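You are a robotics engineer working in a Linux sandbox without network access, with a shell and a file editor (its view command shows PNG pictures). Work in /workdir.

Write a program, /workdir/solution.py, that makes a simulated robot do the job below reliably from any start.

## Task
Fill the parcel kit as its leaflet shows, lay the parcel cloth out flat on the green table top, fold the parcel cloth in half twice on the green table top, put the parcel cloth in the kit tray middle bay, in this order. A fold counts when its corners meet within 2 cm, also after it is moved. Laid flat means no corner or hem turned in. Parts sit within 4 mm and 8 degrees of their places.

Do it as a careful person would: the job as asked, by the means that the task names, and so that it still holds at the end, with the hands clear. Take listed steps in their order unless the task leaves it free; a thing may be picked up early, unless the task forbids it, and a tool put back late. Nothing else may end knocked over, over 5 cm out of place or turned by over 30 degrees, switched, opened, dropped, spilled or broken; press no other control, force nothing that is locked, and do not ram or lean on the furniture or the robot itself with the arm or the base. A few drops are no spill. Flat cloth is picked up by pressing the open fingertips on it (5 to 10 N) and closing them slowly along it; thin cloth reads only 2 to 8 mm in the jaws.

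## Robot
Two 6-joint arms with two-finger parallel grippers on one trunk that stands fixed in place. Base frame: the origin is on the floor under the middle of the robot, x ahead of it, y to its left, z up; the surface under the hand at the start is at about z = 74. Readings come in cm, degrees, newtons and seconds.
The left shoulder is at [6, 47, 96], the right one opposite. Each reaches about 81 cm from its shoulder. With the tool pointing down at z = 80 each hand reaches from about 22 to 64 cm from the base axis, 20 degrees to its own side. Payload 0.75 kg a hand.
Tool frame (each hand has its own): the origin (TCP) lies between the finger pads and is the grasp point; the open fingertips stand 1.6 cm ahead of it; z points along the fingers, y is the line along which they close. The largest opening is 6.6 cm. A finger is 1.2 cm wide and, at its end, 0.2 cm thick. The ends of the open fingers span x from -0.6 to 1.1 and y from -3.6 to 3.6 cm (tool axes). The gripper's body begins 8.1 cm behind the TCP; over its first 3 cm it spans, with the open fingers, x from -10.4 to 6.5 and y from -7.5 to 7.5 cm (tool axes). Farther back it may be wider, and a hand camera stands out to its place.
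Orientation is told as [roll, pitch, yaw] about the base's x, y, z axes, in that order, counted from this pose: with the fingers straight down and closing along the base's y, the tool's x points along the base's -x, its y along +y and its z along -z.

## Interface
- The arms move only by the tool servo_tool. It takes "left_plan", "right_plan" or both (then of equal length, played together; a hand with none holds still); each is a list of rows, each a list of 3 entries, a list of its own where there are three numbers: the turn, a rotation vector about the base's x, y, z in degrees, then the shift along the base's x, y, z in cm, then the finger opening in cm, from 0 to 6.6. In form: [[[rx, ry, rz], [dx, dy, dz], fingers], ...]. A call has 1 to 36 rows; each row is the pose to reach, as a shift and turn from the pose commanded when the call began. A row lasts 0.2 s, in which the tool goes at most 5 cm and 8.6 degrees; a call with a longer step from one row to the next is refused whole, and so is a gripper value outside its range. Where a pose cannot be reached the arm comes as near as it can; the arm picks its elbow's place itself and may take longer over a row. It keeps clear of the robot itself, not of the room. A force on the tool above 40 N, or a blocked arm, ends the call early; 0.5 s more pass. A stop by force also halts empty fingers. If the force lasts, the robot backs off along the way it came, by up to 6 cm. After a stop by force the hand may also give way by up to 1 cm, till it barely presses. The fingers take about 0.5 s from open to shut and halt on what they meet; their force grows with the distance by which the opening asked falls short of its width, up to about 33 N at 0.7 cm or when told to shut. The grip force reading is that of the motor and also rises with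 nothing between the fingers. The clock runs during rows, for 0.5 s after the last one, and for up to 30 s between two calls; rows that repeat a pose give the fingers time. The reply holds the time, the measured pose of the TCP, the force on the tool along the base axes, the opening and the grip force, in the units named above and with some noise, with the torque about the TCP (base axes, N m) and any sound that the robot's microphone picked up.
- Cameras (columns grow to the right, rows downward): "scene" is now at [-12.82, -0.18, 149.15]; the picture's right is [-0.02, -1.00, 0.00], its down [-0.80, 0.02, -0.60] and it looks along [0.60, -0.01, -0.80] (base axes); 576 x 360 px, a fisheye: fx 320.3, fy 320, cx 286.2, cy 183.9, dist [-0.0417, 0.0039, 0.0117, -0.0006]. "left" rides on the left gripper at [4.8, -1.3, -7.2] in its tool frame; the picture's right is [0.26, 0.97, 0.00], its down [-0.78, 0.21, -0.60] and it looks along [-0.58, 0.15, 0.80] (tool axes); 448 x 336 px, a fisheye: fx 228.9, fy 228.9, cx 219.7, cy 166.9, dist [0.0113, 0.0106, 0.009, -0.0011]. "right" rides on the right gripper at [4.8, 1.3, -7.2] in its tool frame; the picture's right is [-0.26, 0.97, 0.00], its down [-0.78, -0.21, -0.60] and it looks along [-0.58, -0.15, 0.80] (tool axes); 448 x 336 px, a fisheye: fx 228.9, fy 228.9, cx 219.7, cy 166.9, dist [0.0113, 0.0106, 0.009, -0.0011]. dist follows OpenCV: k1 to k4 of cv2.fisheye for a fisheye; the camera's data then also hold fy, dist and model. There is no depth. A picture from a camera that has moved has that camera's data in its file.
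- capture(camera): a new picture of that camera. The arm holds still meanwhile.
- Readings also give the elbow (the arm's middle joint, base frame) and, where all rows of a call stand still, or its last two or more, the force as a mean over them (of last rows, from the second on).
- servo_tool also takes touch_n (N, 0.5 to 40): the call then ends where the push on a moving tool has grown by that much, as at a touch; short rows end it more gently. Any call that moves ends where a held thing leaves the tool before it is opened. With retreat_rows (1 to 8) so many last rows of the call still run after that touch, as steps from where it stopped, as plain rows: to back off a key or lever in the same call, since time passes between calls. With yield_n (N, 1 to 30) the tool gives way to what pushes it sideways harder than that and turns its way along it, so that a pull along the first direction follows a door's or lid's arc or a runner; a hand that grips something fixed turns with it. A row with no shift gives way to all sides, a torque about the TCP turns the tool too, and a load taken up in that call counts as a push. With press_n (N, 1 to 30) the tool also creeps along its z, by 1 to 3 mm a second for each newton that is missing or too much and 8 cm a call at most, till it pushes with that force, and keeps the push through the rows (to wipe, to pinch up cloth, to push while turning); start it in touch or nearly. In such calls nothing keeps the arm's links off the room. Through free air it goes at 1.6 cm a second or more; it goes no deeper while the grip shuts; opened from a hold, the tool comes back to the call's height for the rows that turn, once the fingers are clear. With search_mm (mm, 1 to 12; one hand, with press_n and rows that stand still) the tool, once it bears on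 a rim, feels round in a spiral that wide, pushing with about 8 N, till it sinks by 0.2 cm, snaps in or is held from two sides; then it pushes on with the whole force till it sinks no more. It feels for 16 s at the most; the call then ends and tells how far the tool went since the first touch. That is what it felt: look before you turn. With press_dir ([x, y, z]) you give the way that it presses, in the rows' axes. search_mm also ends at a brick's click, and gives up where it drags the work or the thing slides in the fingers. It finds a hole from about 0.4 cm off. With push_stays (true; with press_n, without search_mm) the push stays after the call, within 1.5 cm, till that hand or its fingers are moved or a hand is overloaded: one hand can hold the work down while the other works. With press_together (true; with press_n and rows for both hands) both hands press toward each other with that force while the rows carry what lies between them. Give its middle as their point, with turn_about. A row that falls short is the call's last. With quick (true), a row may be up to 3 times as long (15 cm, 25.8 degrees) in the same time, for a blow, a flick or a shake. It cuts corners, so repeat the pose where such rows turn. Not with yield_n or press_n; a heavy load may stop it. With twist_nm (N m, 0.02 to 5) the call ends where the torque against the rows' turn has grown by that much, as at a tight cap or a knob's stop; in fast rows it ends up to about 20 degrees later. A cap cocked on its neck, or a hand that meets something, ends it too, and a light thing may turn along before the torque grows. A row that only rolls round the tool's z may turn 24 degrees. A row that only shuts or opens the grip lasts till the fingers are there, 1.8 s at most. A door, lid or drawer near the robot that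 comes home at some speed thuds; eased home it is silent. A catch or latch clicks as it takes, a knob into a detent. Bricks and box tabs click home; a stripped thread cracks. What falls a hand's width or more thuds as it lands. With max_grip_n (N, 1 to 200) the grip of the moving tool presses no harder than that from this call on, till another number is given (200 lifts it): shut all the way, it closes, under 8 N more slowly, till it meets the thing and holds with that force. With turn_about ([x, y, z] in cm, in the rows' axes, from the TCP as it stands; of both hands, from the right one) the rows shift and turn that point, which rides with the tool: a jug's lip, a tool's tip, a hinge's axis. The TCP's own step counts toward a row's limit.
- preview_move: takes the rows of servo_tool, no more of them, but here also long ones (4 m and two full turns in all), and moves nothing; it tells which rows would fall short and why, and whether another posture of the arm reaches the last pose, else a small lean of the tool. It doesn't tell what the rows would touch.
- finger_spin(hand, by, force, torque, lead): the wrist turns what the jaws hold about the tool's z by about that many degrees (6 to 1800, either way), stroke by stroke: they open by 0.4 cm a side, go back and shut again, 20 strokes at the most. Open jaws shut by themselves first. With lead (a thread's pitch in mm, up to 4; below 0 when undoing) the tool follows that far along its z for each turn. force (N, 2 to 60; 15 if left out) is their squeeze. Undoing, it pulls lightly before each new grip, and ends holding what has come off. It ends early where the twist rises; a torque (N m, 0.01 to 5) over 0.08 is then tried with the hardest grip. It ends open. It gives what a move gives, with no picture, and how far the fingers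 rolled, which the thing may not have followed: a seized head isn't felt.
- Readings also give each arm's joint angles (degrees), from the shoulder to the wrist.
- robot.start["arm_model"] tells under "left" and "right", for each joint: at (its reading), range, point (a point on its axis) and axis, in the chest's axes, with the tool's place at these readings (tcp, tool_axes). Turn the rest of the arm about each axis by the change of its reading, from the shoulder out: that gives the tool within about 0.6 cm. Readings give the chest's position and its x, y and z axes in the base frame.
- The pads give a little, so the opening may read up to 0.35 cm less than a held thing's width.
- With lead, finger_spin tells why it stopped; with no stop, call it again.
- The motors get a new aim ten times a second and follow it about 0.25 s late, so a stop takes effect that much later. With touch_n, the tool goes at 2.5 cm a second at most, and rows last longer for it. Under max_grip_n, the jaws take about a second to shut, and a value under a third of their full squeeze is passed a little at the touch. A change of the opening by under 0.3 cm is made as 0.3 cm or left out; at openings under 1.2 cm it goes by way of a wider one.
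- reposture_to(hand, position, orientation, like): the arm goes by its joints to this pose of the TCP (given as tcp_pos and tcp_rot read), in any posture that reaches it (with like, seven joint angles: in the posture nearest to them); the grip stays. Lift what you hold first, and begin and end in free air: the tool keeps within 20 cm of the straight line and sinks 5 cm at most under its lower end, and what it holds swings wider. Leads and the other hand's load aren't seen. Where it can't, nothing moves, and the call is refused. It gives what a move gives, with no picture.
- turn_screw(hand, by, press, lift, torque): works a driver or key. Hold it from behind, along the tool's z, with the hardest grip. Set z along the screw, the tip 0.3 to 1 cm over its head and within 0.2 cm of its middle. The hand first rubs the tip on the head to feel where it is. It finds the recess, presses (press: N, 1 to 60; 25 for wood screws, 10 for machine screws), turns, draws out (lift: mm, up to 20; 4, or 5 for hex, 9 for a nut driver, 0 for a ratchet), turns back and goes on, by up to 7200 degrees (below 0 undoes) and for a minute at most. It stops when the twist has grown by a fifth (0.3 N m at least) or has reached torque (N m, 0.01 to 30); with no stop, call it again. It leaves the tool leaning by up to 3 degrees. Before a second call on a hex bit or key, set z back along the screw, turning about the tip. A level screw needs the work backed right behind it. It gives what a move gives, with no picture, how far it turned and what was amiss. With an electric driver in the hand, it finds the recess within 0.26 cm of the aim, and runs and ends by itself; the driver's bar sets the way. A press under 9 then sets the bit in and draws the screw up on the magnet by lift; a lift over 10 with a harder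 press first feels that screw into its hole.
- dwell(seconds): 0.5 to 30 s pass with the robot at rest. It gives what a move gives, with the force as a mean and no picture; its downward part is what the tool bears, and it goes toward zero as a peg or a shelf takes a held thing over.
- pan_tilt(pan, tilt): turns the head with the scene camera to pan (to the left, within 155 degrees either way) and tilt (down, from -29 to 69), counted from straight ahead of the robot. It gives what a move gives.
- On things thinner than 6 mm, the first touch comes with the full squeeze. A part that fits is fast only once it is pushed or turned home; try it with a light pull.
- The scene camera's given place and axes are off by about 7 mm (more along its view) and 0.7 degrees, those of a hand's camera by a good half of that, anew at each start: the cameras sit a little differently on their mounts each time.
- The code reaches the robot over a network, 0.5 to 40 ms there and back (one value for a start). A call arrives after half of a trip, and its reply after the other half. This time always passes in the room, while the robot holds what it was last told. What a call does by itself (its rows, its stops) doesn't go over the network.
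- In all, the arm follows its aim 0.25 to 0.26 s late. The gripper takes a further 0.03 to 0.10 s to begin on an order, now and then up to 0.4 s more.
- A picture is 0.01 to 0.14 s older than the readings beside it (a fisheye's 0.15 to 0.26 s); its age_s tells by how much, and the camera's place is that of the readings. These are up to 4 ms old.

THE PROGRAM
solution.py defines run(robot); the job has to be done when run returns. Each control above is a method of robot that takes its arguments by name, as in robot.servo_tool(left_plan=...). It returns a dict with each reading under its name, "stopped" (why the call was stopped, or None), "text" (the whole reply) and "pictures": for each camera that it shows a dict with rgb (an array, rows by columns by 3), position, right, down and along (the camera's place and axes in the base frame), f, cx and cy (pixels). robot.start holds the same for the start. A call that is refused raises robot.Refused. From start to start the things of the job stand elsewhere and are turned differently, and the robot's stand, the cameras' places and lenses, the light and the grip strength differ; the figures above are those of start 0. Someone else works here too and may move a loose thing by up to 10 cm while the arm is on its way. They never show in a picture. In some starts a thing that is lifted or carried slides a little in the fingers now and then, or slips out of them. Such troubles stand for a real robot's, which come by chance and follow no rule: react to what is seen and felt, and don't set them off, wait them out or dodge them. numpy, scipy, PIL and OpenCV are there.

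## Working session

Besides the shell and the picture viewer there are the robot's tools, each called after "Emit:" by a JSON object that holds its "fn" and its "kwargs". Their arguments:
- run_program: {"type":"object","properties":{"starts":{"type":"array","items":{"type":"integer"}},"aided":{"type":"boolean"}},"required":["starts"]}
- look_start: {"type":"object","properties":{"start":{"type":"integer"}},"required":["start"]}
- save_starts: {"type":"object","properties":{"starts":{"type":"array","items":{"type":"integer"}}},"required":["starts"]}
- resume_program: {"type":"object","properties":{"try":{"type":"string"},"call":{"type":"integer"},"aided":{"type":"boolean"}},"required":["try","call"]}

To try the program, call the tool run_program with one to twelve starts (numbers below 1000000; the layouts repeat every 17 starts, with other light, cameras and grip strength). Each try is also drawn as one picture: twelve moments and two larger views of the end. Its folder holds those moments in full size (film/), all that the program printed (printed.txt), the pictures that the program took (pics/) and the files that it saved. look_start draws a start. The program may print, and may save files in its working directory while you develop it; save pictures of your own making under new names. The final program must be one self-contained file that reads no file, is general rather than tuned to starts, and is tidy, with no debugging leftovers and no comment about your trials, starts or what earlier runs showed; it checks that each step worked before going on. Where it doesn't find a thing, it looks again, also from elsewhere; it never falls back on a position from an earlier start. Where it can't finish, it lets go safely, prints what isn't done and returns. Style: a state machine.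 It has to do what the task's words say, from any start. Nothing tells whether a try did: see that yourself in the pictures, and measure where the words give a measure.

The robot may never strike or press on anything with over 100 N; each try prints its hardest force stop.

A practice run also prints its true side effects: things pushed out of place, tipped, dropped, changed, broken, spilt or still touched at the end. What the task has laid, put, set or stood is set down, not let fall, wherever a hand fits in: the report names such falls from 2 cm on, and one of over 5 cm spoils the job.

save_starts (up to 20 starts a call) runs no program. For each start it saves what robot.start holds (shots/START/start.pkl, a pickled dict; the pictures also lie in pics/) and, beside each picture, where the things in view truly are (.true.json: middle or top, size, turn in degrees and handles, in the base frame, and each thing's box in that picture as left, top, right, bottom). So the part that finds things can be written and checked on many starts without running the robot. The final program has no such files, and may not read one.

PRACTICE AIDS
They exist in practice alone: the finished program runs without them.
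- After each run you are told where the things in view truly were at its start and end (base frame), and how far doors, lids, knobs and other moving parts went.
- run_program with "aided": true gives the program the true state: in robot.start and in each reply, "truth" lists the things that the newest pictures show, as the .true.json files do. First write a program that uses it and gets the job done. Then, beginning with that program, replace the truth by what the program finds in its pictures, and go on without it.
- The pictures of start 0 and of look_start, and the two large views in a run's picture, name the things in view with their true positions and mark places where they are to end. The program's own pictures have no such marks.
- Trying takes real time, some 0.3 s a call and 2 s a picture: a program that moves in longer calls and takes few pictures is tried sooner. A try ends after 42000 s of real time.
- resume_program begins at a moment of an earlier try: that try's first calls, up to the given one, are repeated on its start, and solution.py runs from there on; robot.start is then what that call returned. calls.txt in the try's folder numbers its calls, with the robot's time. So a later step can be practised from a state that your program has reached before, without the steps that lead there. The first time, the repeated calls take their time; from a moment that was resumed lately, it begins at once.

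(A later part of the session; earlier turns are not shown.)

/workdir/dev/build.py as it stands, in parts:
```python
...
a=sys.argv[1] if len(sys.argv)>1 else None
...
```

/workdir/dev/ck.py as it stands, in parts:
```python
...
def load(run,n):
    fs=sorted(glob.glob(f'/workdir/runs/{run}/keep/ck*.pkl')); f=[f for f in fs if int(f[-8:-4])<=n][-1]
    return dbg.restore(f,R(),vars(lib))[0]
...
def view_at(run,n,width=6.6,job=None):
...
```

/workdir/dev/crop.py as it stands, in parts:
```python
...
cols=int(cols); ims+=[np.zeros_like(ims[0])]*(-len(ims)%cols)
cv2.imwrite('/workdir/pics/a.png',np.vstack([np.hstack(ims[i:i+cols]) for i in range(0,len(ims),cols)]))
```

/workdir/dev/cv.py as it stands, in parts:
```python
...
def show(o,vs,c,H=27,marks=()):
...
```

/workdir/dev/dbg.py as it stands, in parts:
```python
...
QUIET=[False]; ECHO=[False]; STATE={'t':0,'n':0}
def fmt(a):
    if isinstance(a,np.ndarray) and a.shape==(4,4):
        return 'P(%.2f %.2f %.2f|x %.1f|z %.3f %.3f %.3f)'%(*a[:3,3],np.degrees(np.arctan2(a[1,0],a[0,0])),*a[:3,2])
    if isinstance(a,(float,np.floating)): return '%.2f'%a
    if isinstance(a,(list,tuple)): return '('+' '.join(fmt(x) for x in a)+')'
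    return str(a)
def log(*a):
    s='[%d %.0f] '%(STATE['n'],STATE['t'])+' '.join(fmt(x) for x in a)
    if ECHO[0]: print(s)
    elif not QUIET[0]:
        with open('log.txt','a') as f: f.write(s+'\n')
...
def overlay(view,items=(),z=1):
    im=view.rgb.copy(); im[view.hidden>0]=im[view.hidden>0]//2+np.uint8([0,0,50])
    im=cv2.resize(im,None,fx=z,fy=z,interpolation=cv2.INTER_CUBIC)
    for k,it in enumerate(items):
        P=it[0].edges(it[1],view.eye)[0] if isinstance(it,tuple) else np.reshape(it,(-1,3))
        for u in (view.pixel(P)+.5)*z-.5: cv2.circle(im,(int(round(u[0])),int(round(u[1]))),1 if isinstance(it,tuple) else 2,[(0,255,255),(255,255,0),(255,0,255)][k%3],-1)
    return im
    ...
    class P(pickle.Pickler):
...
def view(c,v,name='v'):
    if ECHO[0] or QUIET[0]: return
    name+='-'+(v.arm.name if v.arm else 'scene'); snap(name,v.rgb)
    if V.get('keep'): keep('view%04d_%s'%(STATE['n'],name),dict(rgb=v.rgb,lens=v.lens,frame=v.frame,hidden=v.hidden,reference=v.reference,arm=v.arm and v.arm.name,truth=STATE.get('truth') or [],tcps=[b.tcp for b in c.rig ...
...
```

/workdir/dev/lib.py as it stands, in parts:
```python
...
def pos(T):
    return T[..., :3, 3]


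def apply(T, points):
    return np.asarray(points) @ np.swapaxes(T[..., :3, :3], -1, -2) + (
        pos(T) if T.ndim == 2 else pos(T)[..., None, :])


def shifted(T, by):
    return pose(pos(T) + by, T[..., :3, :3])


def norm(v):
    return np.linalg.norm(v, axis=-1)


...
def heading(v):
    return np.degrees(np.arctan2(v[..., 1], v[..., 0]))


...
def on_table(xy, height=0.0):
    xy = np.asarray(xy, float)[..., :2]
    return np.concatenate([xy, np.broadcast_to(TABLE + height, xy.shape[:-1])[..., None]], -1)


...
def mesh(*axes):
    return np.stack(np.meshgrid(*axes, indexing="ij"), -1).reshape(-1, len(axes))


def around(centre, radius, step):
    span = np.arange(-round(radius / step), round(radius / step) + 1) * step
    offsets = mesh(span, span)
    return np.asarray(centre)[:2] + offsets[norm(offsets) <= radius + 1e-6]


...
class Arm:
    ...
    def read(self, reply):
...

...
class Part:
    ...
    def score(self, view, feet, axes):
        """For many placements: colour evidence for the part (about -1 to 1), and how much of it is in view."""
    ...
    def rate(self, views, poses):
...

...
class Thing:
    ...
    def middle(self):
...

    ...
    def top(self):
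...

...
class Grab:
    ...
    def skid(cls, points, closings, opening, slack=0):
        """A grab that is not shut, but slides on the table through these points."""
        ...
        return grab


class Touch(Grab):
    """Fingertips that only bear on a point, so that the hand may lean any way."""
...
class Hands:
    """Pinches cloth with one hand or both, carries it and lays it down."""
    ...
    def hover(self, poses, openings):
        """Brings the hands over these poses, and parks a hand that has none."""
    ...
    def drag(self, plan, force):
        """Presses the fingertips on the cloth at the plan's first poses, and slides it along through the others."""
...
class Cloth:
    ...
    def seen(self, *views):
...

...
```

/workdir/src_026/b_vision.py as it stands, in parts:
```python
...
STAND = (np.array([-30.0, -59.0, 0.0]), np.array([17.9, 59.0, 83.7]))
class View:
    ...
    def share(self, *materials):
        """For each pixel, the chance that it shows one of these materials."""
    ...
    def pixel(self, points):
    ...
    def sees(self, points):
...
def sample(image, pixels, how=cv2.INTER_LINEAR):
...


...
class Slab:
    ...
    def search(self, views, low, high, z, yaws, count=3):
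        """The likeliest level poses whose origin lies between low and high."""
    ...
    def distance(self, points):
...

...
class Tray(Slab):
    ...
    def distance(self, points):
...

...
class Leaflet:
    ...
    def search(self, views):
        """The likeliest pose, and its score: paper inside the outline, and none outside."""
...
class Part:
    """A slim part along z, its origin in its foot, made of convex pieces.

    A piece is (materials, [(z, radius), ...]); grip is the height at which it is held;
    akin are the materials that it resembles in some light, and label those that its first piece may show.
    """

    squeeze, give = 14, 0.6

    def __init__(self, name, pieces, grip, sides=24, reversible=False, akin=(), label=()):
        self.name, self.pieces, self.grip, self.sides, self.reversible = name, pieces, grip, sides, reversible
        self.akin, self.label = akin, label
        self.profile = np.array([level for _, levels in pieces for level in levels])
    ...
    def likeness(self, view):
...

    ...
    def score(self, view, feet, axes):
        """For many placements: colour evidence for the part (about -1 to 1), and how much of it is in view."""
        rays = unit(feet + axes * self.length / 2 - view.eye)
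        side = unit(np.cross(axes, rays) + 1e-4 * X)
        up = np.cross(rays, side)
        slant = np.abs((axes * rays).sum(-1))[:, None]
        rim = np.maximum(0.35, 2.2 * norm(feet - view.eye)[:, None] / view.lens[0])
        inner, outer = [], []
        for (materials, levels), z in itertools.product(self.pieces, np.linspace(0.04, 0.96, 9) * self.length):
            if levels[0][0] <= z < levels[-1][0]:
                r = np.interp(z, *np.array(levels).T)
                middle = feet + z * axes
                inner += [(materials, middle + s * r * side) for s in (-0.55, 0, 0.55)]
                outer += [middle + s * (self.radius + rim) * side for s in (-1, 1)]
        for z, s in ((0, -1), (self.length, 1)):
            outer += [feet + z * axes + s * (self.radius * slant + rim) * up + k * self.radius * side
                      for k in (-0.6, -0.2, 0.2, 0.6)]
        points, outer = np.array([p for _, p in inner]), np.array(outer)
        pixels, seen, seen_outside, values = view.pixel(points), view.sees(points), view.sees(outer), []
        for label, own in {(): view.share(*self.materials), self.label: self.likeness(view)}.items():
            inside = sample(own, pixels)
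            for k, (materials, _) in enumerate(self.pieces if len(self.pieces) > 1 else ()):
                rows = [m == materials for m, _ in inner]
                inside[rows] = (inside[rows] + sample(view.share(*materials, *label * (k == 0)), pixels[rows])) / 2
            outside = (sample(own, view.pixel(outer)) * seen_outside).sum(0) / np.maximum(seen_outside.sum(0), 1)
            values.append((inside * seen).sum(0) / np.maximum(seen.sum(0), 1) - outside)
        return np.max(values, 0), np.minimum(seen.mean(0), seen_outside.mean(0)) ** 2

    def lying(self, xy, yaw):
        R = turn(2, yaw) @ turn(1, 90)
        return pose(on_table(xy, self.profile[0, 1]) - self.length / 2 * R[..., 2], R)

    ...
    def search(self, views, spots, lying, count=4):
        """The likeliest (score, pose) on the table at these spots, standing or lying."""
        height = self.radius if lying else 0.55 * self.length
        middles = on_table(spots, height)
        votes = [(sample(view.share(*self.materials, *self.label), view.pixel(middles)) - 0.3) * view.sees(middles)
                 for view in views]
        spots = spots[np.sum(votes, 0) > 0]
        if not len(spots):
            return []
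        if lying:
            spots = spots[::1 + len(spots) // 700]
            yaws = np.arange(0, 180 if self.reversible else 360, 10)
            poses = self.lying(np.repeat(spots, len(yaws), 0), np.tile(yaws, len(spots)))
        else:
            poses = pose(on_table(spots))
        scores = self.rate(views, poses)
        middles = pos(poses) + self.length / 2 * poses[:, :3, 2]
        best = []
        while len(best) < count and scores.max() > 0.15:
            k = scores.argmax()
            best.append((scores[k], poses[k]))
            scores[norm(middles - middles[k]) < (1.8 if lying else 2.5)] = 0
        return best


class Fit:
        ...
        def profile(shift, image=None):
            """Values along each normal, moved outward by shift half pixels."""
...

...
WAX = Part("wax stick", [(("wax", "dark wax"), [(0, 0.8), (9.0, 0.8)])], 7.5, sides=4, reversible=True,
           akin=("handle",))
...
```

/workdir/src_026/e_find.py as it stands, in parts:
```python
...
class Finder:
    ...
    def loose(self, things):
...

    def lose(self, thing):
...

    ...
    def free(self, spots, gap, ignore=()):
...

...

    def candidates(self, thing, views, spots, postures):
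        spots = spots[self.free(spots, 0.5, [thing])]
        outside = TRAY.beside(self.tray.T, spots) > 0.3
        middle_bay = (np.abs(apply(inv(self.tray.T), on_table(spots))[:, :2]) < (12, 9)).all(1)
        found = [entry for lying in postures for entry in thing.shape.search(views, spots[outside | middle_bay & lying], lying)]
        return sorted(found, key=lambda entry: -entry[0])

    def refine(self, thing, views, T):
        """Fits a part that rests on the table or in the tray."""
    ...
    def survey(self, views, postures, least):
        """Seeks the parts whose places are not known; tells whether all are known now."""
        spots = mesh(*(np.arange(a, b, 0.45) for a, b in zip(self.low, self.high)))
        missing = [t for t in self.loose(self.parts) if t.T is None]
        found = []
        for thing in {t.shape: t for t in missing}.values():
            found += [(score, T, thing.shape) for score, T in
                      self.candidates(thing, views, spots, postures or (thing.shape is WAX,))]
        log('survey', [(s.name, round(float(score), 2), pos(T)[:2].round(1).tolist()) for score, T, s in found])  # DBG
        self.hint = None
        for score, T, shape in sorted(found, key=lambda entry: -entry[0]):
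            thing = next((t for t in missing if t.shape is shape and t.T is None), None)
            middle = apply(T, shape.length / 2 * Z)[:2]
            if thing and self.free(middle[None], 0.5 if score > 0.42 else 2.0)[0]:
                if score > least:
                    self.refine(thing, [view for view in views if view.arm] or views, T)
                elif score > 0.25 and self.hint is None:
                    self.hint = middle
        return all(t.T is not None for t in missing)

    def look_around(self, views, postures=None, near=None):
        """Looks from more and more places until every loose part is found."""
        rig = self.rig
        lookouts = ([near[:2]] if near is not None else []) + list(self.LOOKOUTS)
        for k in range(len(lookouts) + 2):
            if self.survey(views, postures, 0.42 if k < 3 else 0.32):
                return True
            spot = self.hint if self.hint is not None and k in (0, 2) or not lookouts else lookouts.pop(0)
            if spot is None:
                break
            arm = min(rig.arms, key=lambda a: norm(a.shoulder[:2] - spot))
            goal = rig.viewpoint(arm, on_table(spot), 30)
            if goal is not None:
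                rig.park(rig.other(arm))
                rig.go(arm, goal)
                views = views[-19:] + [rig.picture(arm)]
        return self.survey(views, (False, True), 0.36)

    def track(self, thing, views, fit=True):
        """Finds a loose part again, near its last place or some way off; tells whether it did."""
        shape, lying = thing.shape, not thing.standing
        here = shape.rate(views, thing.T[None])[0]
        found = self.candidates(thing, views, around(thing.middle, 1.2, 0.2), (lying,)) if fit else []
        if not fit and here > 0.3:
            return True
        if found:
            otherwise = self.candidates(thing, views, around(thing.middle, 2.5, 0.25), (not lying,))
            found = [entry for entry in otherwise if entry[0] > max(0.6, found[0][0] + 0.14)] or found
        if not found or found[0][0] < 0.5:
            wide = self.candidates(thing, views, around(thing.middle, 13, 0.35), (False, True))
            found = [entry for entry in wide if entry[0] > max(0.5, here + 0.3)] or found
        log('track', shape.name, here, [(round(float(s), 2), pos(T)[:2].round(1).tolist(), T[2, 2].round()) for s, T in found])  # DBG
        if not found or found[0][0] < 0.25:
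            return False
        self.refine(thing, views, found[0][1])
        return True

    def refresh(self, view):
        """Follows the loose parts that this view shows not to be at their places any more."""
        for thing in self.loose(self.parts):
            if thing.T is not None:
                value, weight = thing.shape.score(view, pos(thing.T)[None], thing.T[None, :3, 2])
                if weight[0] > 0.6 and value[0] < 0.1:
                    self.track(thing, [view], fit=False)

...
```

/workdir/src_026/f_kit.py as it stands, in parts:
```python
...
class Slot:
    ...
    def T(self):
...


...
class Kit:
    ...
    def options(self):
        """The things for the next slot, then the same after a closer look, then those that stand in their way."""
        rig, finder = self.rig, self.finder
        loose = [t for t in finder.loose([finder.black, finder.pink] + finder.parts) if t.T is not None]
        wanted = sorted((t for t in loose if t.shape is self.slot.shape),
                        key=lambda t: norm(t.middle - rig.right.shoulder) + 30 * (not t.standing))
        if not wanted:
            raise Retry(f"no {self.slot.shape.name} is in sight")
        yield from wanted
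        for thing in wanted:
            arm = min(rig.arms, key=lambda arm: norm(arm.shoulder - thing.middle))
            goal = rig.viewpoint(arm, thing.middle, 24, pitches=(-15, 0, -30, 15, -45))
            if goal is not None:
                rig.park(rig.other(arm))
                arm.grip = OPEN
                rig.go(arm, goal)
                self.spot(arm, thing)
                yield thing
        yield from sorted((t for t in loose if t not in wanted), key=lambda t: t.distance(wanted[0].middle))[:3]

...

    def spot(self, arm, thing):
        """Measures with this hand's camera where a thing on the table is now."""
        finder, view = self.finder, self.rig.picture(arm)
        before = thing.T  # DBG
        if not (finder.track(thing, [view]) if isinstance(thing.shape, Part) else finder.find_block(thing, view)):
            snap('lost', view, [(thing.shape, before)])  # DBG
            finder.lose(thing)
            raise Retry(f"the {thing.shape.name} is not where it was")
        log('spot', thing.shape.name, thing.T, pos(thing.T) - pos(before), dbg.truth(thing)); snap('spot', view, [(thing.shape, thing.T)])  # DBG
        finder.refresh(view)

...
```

```bash
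cd /workdir
python3 - <<'E'
import re
p='/workdir/src/f_kit.py'; s=open(p).read()
s=s.replace('''        for thing in wanted:
            arm = min(rig.arms, key=lambda arm: norm(arm.shoulder - thing.middle))
            goal =''','''        for thing in wanted:
            if not thing.standing and thing.middle[0] < STAND[1, 0] + 4:
                self.draw_clear(thing)
            arm = min(rig.arms, key=lambda arm: norm(arm.shoulder - thing.middle))
            goal =''')
s=s.replace('''    def spot(self, arm, thing):
''','''    def draw_clear(self, thing):
        """Drags a lying part away from the robot's stand, with the fingertips on its top."""
        hands = Hands(self.rig, thing)
        way = thing.middle + thing.shape.profile[0, 1] * Z + np.outer((0, 2.5, 5), X)
        _, plan = min((hands.plan({arm: Touch.skid(way, np.full(3, heading(way[0] - arm.shoulder) + 90), 0, 30)})
                       for arm in self.rig.arms), key=lambda entry: entry[0])
        log('draw clear', plan and list(plan[0].values()))  # DBG
        if plan:
            hands.hover(plan[0], dict.fromkeys(plan[0], 0))
            hands.drag(plan, 5)
            thing.T = shifted(thing.T, way[-1] - way[0])

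    def spot(self, arm, thing):
''')
open(p,'w').write(s)
p='/workdir/src/b_vision.py'; s=open(p).read()
s=s.replace('''        if not len(spots):
            return []
        if lying:
            spots = spots[::1 + len(spots) // 700]
            yaws''','''        if lying and len(spots) > 700:
            rough = [apply(T, self.length / 2 * Z)[:2] for _, T in self.search(views, spots[::1 + len(spots) // 700], True, 8)]
            spots = spots[norm(spots[:, None] - np.reshape(rough, (-1, 2))).min(1, initial=9) < 1.3]
        if not len(spots):
            return []
        if lying:
            yaws''')
open(p,'w').write(s)
p='/workdir/src/e_find.py'; s=open(p).read()
s=s.replace('''            middle = apply(T, shape.length / 2 * Z)[:2]
            if thing and self.free(middle[None], 0.5 if score > 0.42 else 2.0)[0]:
                if score > least:
                    self.refine(thing, [view for view in views if view.arm] or views, T)
                elif score > 0.25 and self.hint is None:
                    self.hint = middle
''','''            axis = apply(T, np.outer((0.5, 0.3, 0.7, 0.1, 0.9), shape.length * Z))[:, :2]
            if thing and self.free(axis[:1], 0.5 if score > 0.42 else 2.0)[0] and self.free(axis, 0).all():
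                if score > least:
                    self.refine(thing, [view for view in views if view.arm] or views, T)
                elif score > 0.25 and self.hint is None:
                    self.hint = axis[0]
''')
s=s.replace('''            if self.survey(views, postures, 0.42 if k < 3 else 0.32):
''','''            if self.survey(views, postures, 0.6 if len(views) == 1 else 0.42 if k < 3 else 0.32):
''')
s=s.replace('''    def candidates(self, thing, views, spots, postures):
        spots = spots[self.free(spots, 0.5, [thing])]
''','''    def candidates(self, thing, views, spots, postures, ignore=()):
        spots = spots[self.free(spots, 0.5, [thing, *ignore])]
''')
s=s.replace('''around(thing.middle, 1.2, 0.2), (lying,)) if fit else []''','''around(thing.middle, 1.2, 0.2), (lying,), self.parts) if fit else []''')
s=s.replace('''        self.refine(thing, views, found[0][1])
        return True

    def refresh(self, view):
        """Follows the loose parts that this view shows not to be at their places any more."""
''','''        self.refine(thing, views, found[0][1])
        for other in self.loose(self.parts):
            if other is not thing and other.T is not None and other.distance(on_table(thing.middle, 1.0)) < 0:
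                self.lose(other)
                self.survey(views, (False, True), 0.5)
        return True

    def refresh(self, view):
        """Follows the loose parts that this view shows not to be at their places any more."""
''')
open(p,'w').write(s)
E
python3 dev/build.py dev; cd dev; cat > t67.py <<'E'
from ck import *
import time
dbg.QUIET[0]=False; dbg.ECHO[0]=True
job=load('026_start118',156); _,v=view_at('026_start118',158,5.4,job=job)
f=job.finder; t0=time.time()
print(f.track(f.parts[2],[v]),time.time()-t0); print([(None if t.T is None else (t.middle.round(1).tolist(),t.T[2,2].round(2))) for t in f.parts[2:4]])
job=load('026_start118',156); f=job.finder; _,sc=view_at('026_start118',156,job=job); f.parts[3].T=None; t0=time.time()
print(f.survey([sc],(False,True),0.6),f.hint,time.time()-t0); print([(None if t.T is None else (t.middle.round(1).tolist(),t.T[2,2].round(2))) for t in f.parts[2:4]])
job=load('026_start113',348); k=job.kit; w=[t for t in job.finder.parts if t.shape is WAX and not t.placed][0]
for dx in (0,-.7,-1.2):
  hands=Hands(job.rig,w); way = w.middle +dx*X+ w.shape.profile[0, 1] * Z + np.outer((0, 2.5, 5), X)
  for arm in job.rig.arms:
    c,p=hands.plan({arm: Touch.skid(way, np.full(3, heading(way[0] - arm.shoulder) + 90), 0, 30)}); print(dx,arm.name,c,p and dbg.fmt(p[0][arm]))
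E
python3 t67.py
```

```text
Traceback (most recent call last):
  File "/workdir/dev/t67.py", line 4, in <module>
    job=load('026_start118',156); _,v=view_at('026_start118',158,5.4,job=job)
                                      ~~~~~~~^^^^^^^^^^^^^^^^^^^^^^^^^^^^^^^^
  File "/workdir/dev/ck.py", line 21, in view_at
    st=pickle.load(open(f'/workdir/shots/{int(run.split("start")[1])}/start.pkl','rb')); a0=Arm(a.name,st)
                   ~~~~^^^^^^^^^^^^^^^^^^^^^^^^^^^^^^^^^^^^^^^^^^^^^^^^^^^^^^^^^^^^^^^
FileNotFoundError: [Errno 2] No such file or directory: '/workdir/shots/118/start.pkl'
```

Emit:
{"fn": "save_starts", "kwargs": {"starts": [118]}}

```text
shots/118: start.pkl, pics/000_scene.true.json, pics/000_right.true.json, pics/000_left.true.json
```

```bash
cd /workdir/dev; python3 t67.py 2>&1 | cut -c1-300
```

```text
[156 331] track gum bottle 0.70 ((0.76 (41.90 -21.50) 1.00))
[156 331] survey ((gum bottle 0.45 (46.30 -17.90)) (gum bottle 0.44 (47.90 -17.60)) (gum bottle 0.40 (41.60 -18.10)) (gum bottle 0.38 (41.90 -16.50)) (gum bottle 0.37 (46.60 -9.20)) (gum bottle 0.35 (49.90 -18.30)) (gum bottle 0.33 (51.10 -16.70)) (gum bottle 0.28 (46.10 -12.20)))
True 0.8513360023498535
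[([42.4, -21.5, 78.0], np.float64(1.0)), None]
[156 331] survey ((gum bottle 0.70 (41.10 -21.20)) (gum bottle 0.43 (40.30 -20.80)) (gum bottle 0.41 (36.70 -15.80)) (gum bottle 0.39 (43.30 -17.40)) (gum bottle 0.38 (44.30 -22.10)) (gum bottle 0.33 (43.20 -21.10)) (gum bottle 0.33 (56.90 56.20)) (gum bottle 0.32 (46.20 -16.30)))
False [ 40.28 -20.8 ] 0.8742809295654297
[([42.3, -21.5, 78.0], np.float64(1.0)), None]
0 left 3.611542669616643 P(19.56 -9.95 77.19|x 89.3|z -0.393 -0.105 -0.914)
0 right 2.6378263886659368 P(19.55 -9.51 77.14|x -92.4|z -0.393 -0.105 -0.914)
-0.7 left 5.5784359926921425 P(18.96 -9.69 77.37|x 93.3|z -0.416 -0.416 -0.809)
-0.7 right 4.776318365161073 P(18.86 -9.48 77.14|x -91.5|z -0.393 -0.105 -0.914)
-1.2 left inf None
-1.2 right inf None
```

```bash
cd /workdir; grep -n "BOTTLE =" -B2 -A14 src/b_vision.py; grep -n "class View" -A75 src/b_vision.py | grep -n -E "def |MATERIALS" ; grep -n "MATERIALS\b" -A22 src/b_vision.py | head -50; python3 - <<'E'
import json
for l in open('/workdir/runs/026_start118/log.txt'):
    pass
import pickle,glob
E
ls runs/026_start118; tail -30 runs/026_start118/*.txt | grep -i -A3 bottle | head -20
```

```text
556-             [(-9.3, 1.12, False), (-4.65, 0.92, True), (0, 1.32, False), (4.65, 0.92, True), (9.3, 1.12, False)])
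557-REEL = Part("thread reel", [(("thread",), [(0, 1.68), (6.2, 1.68)])], 5.5, reversible=True, akin=("wood",))
558:BOTTLE = Part("gum bottle", [(("amber",), [(0, 1.6), (5.4, 1.6), (6.3, 1.05)]),
559-                             (("cap",), [(6.3, 1.05), (7.9, 1.05)])], 5.2, akin=("white", "tinted"), label=("cloth",))
560-CANDLE = Part("candle", [(("white", "tinted"), [(0, 1.0), (8.0, 1.0)])], 6.7, akin=("cloth",))
561-WAX = Part("wax stick", [(("wax", "dark wax"), [(0, 0.8), (9.0, 0.8)])], 7.5, sides=4, reversible=True,
562-           akin=("handle",))
563-SEAL = Part("parcel seal", [(("amber",), [(0, 1.22), (0.45, 1.22), (1.0, 0.55)]), (("amber",), [(1.0, 0.5), (1.7, 0.5)]),
564-                            (("handle",), [(1.7, 0.6), (5.0, 1.25), (7.6, 1.15), (8.4, 0.45)])], 6.6)
565-LEAFLET = Leaflet()
566-
567-
4:28-    def __init__(self, picture, frame, reference=None):
20:44-    def logs(self):
24:48-    def share(self, *materials):
30:54-            for name, (lit, shaded, spread) in MATERIALS.items():
42:66-    def covered(self):
49:73-    def eye(self):
52:76-    def pixel(self, points):
61:85-    def hide(self, points, grow=0):
71:95-    def hide_fingers(self, T, opening):
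5:MATERIALS = {
6-    "table": ((0.00, 0.00, 0.15), (0.04, -0.01, -0.9), 0.050),
7-    "black": ((0.37, -0.21, -0.5), (0.35, -0.17, -1.9), 0.055),
8-    "robot": ((0.36, -0.13, -0.6), (0.33, -0.05, -2.2), 0.055),
9-    "pink": ((0.63, -0.26, 0.35), (0.72, -0.27, -0.6), 0.045),
10-    "cavity": ((0.75, -0.28, -0.6), (0.95, -0.28, -1.5), 0.060),
11-    "wood": ((0.61, 0.17, 0.25), (0.72, 0.30, -0.9), 0.045),
12-    "thread": ((0.50, 0.12, 0.45), (0.50, 0.15, -0.5), 0.045),
13-    "amber": ((0.62, 0.50, 0.25), (0.70, 1.15, -0.4), 0.085),
14-    "cap": ((-0.20, 0.16, 0.25), (-0.42, 0.30, -0.5), 0.070),
15-    "white": ((0.35, -0.14, 0.90), (0.35, -0.12, -0.2), 0.030),
16-    "tinted": ((0.34, -0.05, 0.45), (0.28, 0.08, -0.35), 0.032),
17-    "cloth": ((0.41, -0.10, 0.70), (0.42, -0.05, -0.6), 0.030),
18-    "wax": ((0.85, -0.20, 0.05), (1.50, -0.03, -0.9), 0.085),
19-    "dark wax": ((1.08, -0.09, -1.1), (1.70, 0.05, -2.0), 0.110),
20-    "handle": ((0.62, -0.05, -0.5), (0.78, 0.12, -1.4), 0.075),
21-}
22-STAND = (np.array([-30.0, -59.0, 0.0]), np.array([17.9, 59.0, 83.7]))
23-
24-
25-class View:
26-    """A picture, the pose of its camera, and which pixels the robot itself hides."""
27-
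--
54:            for name, (lit, shaded, spread) in MATERIALS.items():
55-                scale = np.float32([1 / spread, 1 / spread, 1 / 0.16])
56-                way = np.float32(np.subtract(shaded, lit)) * scale
57-                miss = (colour - np.float32(lit)) * scale
58-                miss -= np.clip(miss @ way / (way @ way), 0, 1)[..., None] * way
59-                widen = 1 + (noise / spread) ** 2
60-                square = (miss[..., 0] ** 2 + miss[..., 1] ** 2) / widen + miss[..., 2] ** 2
61-                odds[name] = (1 + square / 6) ** -4.5
62-            total = sum(odds.values()) + 0.004
63-            self.maps = {name: np.uint8(255 * value / total) for name, value in odds.items()}
64-        return sum(self.maps[name].astype(np.float32) for name in materials) / 255
65-
66-    def covered(self):
67-        """For each pixel, how surely it shows something other than the green top; glare bleaches colours."""
68-        logs = self.logs()
69-        glare = np.clip((logs[..., 2] - 5.25) / 0.2, 0, 1)
70-        return np.clip((logs[..., 0] - np.float32(self.reference[0]) + 0.13 * glare - 0.15) / 0.2, 0, 1)
71-
72-    @property
73-    def eye(self):
74-        return pos(self.frame)
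75-
76-    def pixel(self, points):
calls.txt
dbg
film
film.png
keep
log.txt
pics
printed.txt
solution.py
trace.txttail: option used in invalid context -- 3
```

```bash
cd /workdir; python3 - <<'E'
p='/workdir/src/b_vision.py'; s=open(p).read()
s=s.replace('''        inner, outer = [], []
        for (materials, levels), z in''','''        inner, outer, bare = [], [], []
        for (materials, levels), z in''')
s=s.replace('''                outer += [middle + s * (self.radius + rim) * side for s in (-1, 1)]
''','''                outer += [middle + s * (self.radius + rim) * side for s in (-1, 1)]
                bare += [not 0.1 < z / self.length < 0.65] * 3
''')
s=s.replace('''            outside = (sample(own, view.pixel(outer))''','''            if label:
                inside[bare] = sample(view.share(*self.materials), pixels[bare])
            outside = (sample(own, view.pixel(outer))''')
s=s.replace("and label those that its first piece may show.","and label those that its middle may show.")
open(p,'w').write(s)
E
python3 dev/build.py dev; cd dev; cat >> t67.py <<'E'
job=load('026_start118',156); _,v=view_at('026_start118',158,5.4,job=job); f=job.finder
for vv in (v,sc):
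  print([(round(float(s),2),apply(T,4*Z).round(1).tolist(),heading(T[:,2]).round()) for s,T in BOTTLE.search([vv],around(np.array([37,-16.5,0]),3,.3),True)])
from PIL import Image
Image.fromarray(cv2.resize(np.hstack([v.rgb]+[np.repeat(np.uint8(255*v.share(*m))[...,None],3,2) for m in (('amber','cap'),('cloth',),('white','tinted'))]),None,fx=.8,fy=.8)).save('/workdir/pics/a.png')
E
python3 t67.py 2>&1 | cut -c1-300 | grep -v -E "left|right"
```

```text
[156 331] track gum bottle 0.75 ((0.78 (41.90 -21.50) 1.00))
[156 331] survey ((gum bottle 0.40 (41.60 -18.10)) (gum bottle 0.38 (41.90 -16.50)) (gum bottle 0.34 (49.10 -22.80)) (gum bottle 0.28 (47.40 -18.10)) (gum bottle 0.28 (41.20 -22.30)) (gum bottle 0.24 (47.90 -17.60)) (gum bottle 0.19 (45.20 -22.10)) (gum bottle 0.17 (51.10 -16.70)))
True 0.8624236583709717
[([42.4, -21.5, 78.0], np.float64(1.0)), None]
[156 331] survey ((gum bottle 0.73 (41.10 -21.20)) (gum bottle 0.45 (40.30 -20.80)) (gum bottle 0.43 (43.10 -18.10)) (gum bottle 0.40 (44.30 -22.10)) (gum bottle 0.33 (42.90 -21.70)) (gum bottle 0.32 (44.00 -22.20)) (gum bottle 0.31 (37.60 -16.30)) (gum bottle 0.27 (34.90 -15.40)))
False [ 40.28 -20.8 ] 0.8115036487579346
[([42.3, -21.5, 78.0], np.float64(1.0)), None]
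[]
[(0.43, [39.4, -16.8, 75.6], np.float64(160.0)), (0.3, [36.7, -15.9, 75.6], np.float64(160.0)), (0.23, [38.5, -15.0, 75.6], np.float64(40.0))]
```

View /workdir/pics/a.png

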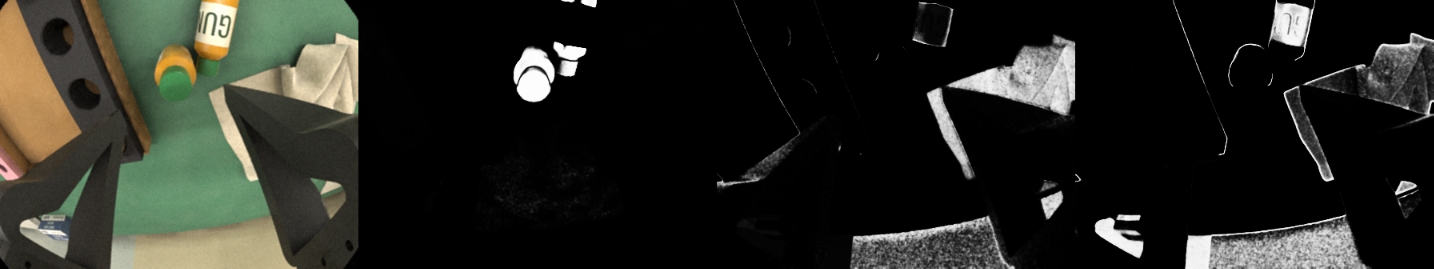

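```bash
cd /workdir; cat > dev/t68.py <<'E'
from ck import *
import re
for s in range(111,123):
    run=f'026_start{s}'; n=int(re.search(r'STATE survey CHECKPOINT (\d+)',open(f'/workdir/runs/{run}/log.txt').read())[1])
    job=load(run,n); f=job.finder; spots = mesh(*(np.arange(a, b, 0.45) for a, b in zip(f.low, f.high)))
    true=[np.array(t['centre'][:2]) for t in dbg.STATE['truth'] if t['name']=='gum bottle']
    out=[]
    for views,post in ((job.views,(False,)),(job.views[:1],(False,True))):
        c=f.candidates(f.parts[2],views,spots,post)
        out.append(' '.join('%.2f%s'%(sc,'' if true and min(norm(apply(T,4*Z)[:2]-t) for t in true)<1.5 and T[2,2]>.9 else 'x') for sc,T in c[:5]))
    print(s,' | '.join(out))
E
cd dev; git -C /workdir status >/dev/null 2>&1; cp ../src/b_vision.py /tmp/bv.py; cp ../src_026/b_vision.py ../src/b_vision.py; (cd ..; python3 dev/build.py dev); python3 t68.py; cp /tmp/bv.py ../src/b_vision.py
cd /workdir; python3 - <<'E'
p='/workdir/src/b_vision.py'; s=open(p).read()
a=s.index("        pixels, seen, seen_outside, values = view.pixel(points)"); b=s.index("    def lying(self, xy, yaw):")
s=s[:a]+'''        pixels, seen, seen_outside = view.pixel(points), view.sees(points), view.sees(outer)
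        own = view.share(*self.materials) if self.label else self.likeness(view)
        inside = sample(own, pixels)
        for materials, _ in self.pieces if len(self.pieces) > 1 else ():
            rows = [m == materials for m, _ in inner]
            inside[rows] = (inside[rows] + sample(view.share(*materials), pixels[rows])) / 2
        if self.label:
            ends = (inside * seen)[bare].sum(0) / np.maximum(seen[bare].sum(0), 1)
            inside += np.outer(np.logical_not(bare), ends ** 1.5) * sample(view.share(*self.label, *self.akin), pixels)
        outside = (sample(own, view.pixel(outer)) * seen_outside).sum(0) / np.maximum(seen_outside.sum(0), 1)
        return ((inside * seen).sum(0) / np.maximum(seen.sum(0), 1) - outside,
                np.minimum(seen.mean(0), seen_outside.mean(0)) ** 2)

'''+s[b:]
s=s.replace("view.share(*self.materials, *self.label), view.pixel(middles))","view.share(*self.materials, *self.label and self.label + self.akin), view.pixel(middles))")
open(p,'w').write(s)
E
python3 dev/build.py dev; cd dev; echo; python3 t68.py;  python3 t67.py 2>&1 | cut -c1-300 | grep -v -E "left|right"
```

```text
111  | 
112  | 
113  | 
114  | 
115  | 
116  | 
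117 0.74 0.71 0.34x 0.19x | 0.77 0.74x 0.48x 0.41 0.39x
118  | 
119  | 
120  | 
121  | 
122  | 

111  | 
112  | 
113  | 
114  | 
115  | 
116  | 
117 0.76 0.65 | 0.77 0.74x 0.51x 0.46x 0.41
118  | 
119  | 
120  | 
121  | 
122  | 
[156 331] track gum bottle 0.70 ((0.76 (41.90 -21.50) 1.00))
[156 331] survey ((gum bottle 0.66 (42.60 -17.70)) (gum bottle 0.63 (37.00 -15.80)) (gum bottle 0.44 (41.60 -18.10)) (gum bottle 0.39 (41.90 -16.50)) (gum bottle 0.37 (42.40 -18.10)))
True 0.6000180244445801
[([42.4, -21.5, 78.0], np.float64(1.0)), ([38.8, -16.6, 75.6], np.float64(-0.0))]
[156 331] survey ((gum bottle 0.76 (40.60 -20.80)) (gum bottle 0.43 (40.30 -20.80)) (gum bottle 0.41 (42.40 -21.70)) (gum bottle 0.40 (37.50 -15.80)) (gum bottle 0.38 (44.30 -22.10)) (gum bottle 0.37 (37.30 -16.00)) (gum bottle 0.31 (35.30 -15.40)) (gum bottle 0.26 (38.00 -15.80)))
False [ 40.28 -20.8 ] 0.9411191940307617
[([42.3, -21.5, 78.0], np.float64(1.0)), None]
[(0.64, [38.8, -16.5, 75.6], np.float64(160.0)), (0.36, [38.5, -18.3, 75.6], np.float64(-170.0))]
[(0.37, [39.1, -18.3, 75.6], np.float64(130.0)), (0.35, [39.4, -16.5, 75.6], np.float64(170.0)), (0.26, [36.7, -15.9, 75.6], np.float64(-10.0)), (0.21, [39.1, -14.7, 75.6], np.float64(40.0))]
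```

```bash
cd /workdir/dev; cat > t69.py <<'E'
from ck import *
job=load('026_start118',158); print([ (t['centre'],t['yaw'],t['tilt'],t['size']) for t in dbg.STATE['truth'] if t['name']=='gum bottle'])
job=load('026_start118',156); _,v=view_at('026_start118',158,5.4,job=job); f=job.finder
best=[]
for yaws in (np.arange(-50,30,5),np.arange(130,210,5)):
    sp=around(np.array([39,-16.5,0]),3,.2); P=BOTTLE.lying(np.repeat(sp,len(yaws),0),np.tile(yaws,len(sp))); val,w=BOTTLE.score(v,pos(P),P[:,:3,2]); r=BOTTLE.rate([v],P); k=r.argmax(); print(r[k],val[k],w[k],apply(P[k],4*Z),heading(P[k][:,2])); best.append((BOTTLE,P[k]))
Image.fromarray(dbg.overlay(v,best,2)[:350,200:750]).save('/workdir/pics/a.png')
E
python3 t69.py
```

```text
[([40.2, -17.6, 75.6], -112.0, 90, [3.2, 3.2, 7.9]), ([42.1, -21.8, 77.9], 29.0, 0, [3.2, 3.2, 7.9])]
0.6652797442094414 0.8182488282521565 0.6523668639053255 [ 40.65 -17.12  75.6 ] -20.0
0.6378495532363562 0.8904977747135692 0.37869822485207105 [ 38.75 -16.48  75.6 ] 160.0
```

Emit:
{"fn": "save_starts", "kwargs": {"starts": [111,112,113,114,115,116,117,119,120,121,122]}}

```text
shots/111: start.pkl, pics/000_scene.true.json, pics/000_right.true.json, pics/000_left.true.json
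shots/112: start.pkl, pics/000_scene.true.json, pics/000_right.true.json, pics/000_left.true.json
shots/113: start.pkl, pics/000_scene.true.json, pics/000_right.true.json, pics/000_left.true.json
shots/114: start.pkl, pics/000_scene.true.json, pics/000_right.true.json, pics/000_left.true.json
shots/115: start.pkl, pics/000_scene.true.json, pics/000_right.true.json, pics/000_left.true.json
shots/116: start.pkl, pics/000_scene.true.json, pics/000_right.true.json, pics/000_left.true.json
shots/117: start.pkl, pics/000_scene.true.json, pics/000_right.true.json, pics/000_left.true.json
shots/119: start.pkl, pics/000_scene.true.json, pics/000_right.true.json, pics/000_left.true.json
shots/120: start.pkl, pics/000_scene.true.json, pics/000_right.true.json, pics/000_left.true.json
shots/121: start.pkl, pics/000_scene.true.json, pics/000_right.true.json, pics/000_left.true.json
shots/122: start.pkl, pics/000_scene.true.json, pics/000_right.true.json, pics/000_left.true.json
```

```bash
cd /workdir; python3 - <<'E'
p='/workdir/src/e_find.py'; s=open(p).read()
s=s.replace("around(thing.middle, 1.2, 0.2), (lying,), self.parts) if fit else []","around(thing.middle, 1.2 + lying, 0.2), (lying,), self.parts) if fit else []")
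s=s.replace('''        found = self.candidates(thing, views, around(thing.middle, 1.2 + lying, 0.2), (lying,), self.parts) if fit else []
''','''        near = around(thing.middle, 2.4 if lying and shape.label else 1.2, 0.2)
        found = self.candidates(thing, views, near, (lying,), self.parts) if fit else []
''')
s=s.replace("view.share(*self.materials, *self.label and self.label + self.akin)","XX")
open(p,'w').write(s)
p='/workdir/src/b_vision.py'; s=open(p).read()
s=s.replace('''        votes = [(sample(view.share(*self.materials, *self.label and self.label + self.akin), view.pixel(middles)) - 0.3) * view.sees(middles)
                 for view in views]
''','''        materials = self.materials + (self.label + self.akin if self.label else ())
        votes = [(sample(view.share(*materials), view.pixel(middles)) - 0.3) * view.sees(middles) for view in views]
''')
open(p,'w').write(s)
E
cat > dev/t68.py <<'E'
from ck import *
import re
for s in range(111,123):
    run=f'026_start{s}'; L=open(f'/workdir/runs/{run}/log.txt').read(); n=int(re.search(r'STATE survey CHECKPOINT (\d+)',L)[1])
    job=load(run,n); f=job.finder; spots = mesh(*(np.arange(a, b, 0.45) for a, b in zip(f.low, f.high)))
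    true=[np.array(eval(m)[:2]) for m in re.findall(r'\] gum bottle P.*?true \[.*?\] true (\[.*?\])',L)]
    caps=[int(l.split()[0]) for l in open(f'/workdir/runs/{run}/calls.txt') if ' capture' in l and int(l.split()[0])<=n]
    views=[view_at(run,c,job=job)[1] for c in caps]; f.parts[2].T=f.parts[3].T=None
    out=[]
    for views,post in ((views,(False,)),(views[:1],(False,True))):
        c=f.candidates(f.parts[2],views,spots,post)
        out.append(' '.join('%.2f%s'%(sc,'' if true and min(norm(apply(T,4*Z)[:2]-t) for t in true)<1.5 and T[2,2]>.9 else 'x') for sc,T in c[:5]))
    old=re.search(r'survey (.*)',L)[1]
    print(s,' | '.join(out),'   was',re.findall(r'gum bottle (\S+)',old))
E
python3 dev/build.py dev; cd dev; python3 t68.py
```

```text
111 0.84 0.71 0.23x 0.16x | 0.79 0.79x 0.77 0.70x 0.53x    was []
112 0.72 0.68 0.29x 0.15x | 0.61 0.53 0.52x 0.52x 0.42x    was []
113 0.75 0.64 0.29x | 0.60 0.55x 0.54 0.48x 0.37x    was []
114 0.74 0.60 0.22x 0.19x | 0.76 0.66x 0.60 0.46x 0.45x    was []
115 0.72 0.64 0.24x | 0.55 0.50 0.48x 0.48x 0.36x    was []
116 0.84 0.64 0.22x | 0.78x 0.78 0.77 0.74x 0.65x    was []
117 0.76 0.65 | 0.77 0.74x 0.51x 0.46x 0.41    was []
118 0.77 0.68 0.21x | 0.77 0.75x 0.51 0.51x 0.49x    was []
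119 0.70 0.68 0.21x | 0.77 0.60x 0.54 0.53x 0.48x    was []
120 0.65 0.63 | 0.67 0.66x 0.61x 0.47x 0.45x    was []
121 0.69 0.66 0.21x 0.20x | 0.59x 0.58 0.48x 0.46x 0.35x    was []
122 0.69 0.63 0.17x | 0.73 0.67 0.63x 0.62x 0.44x    was []
```

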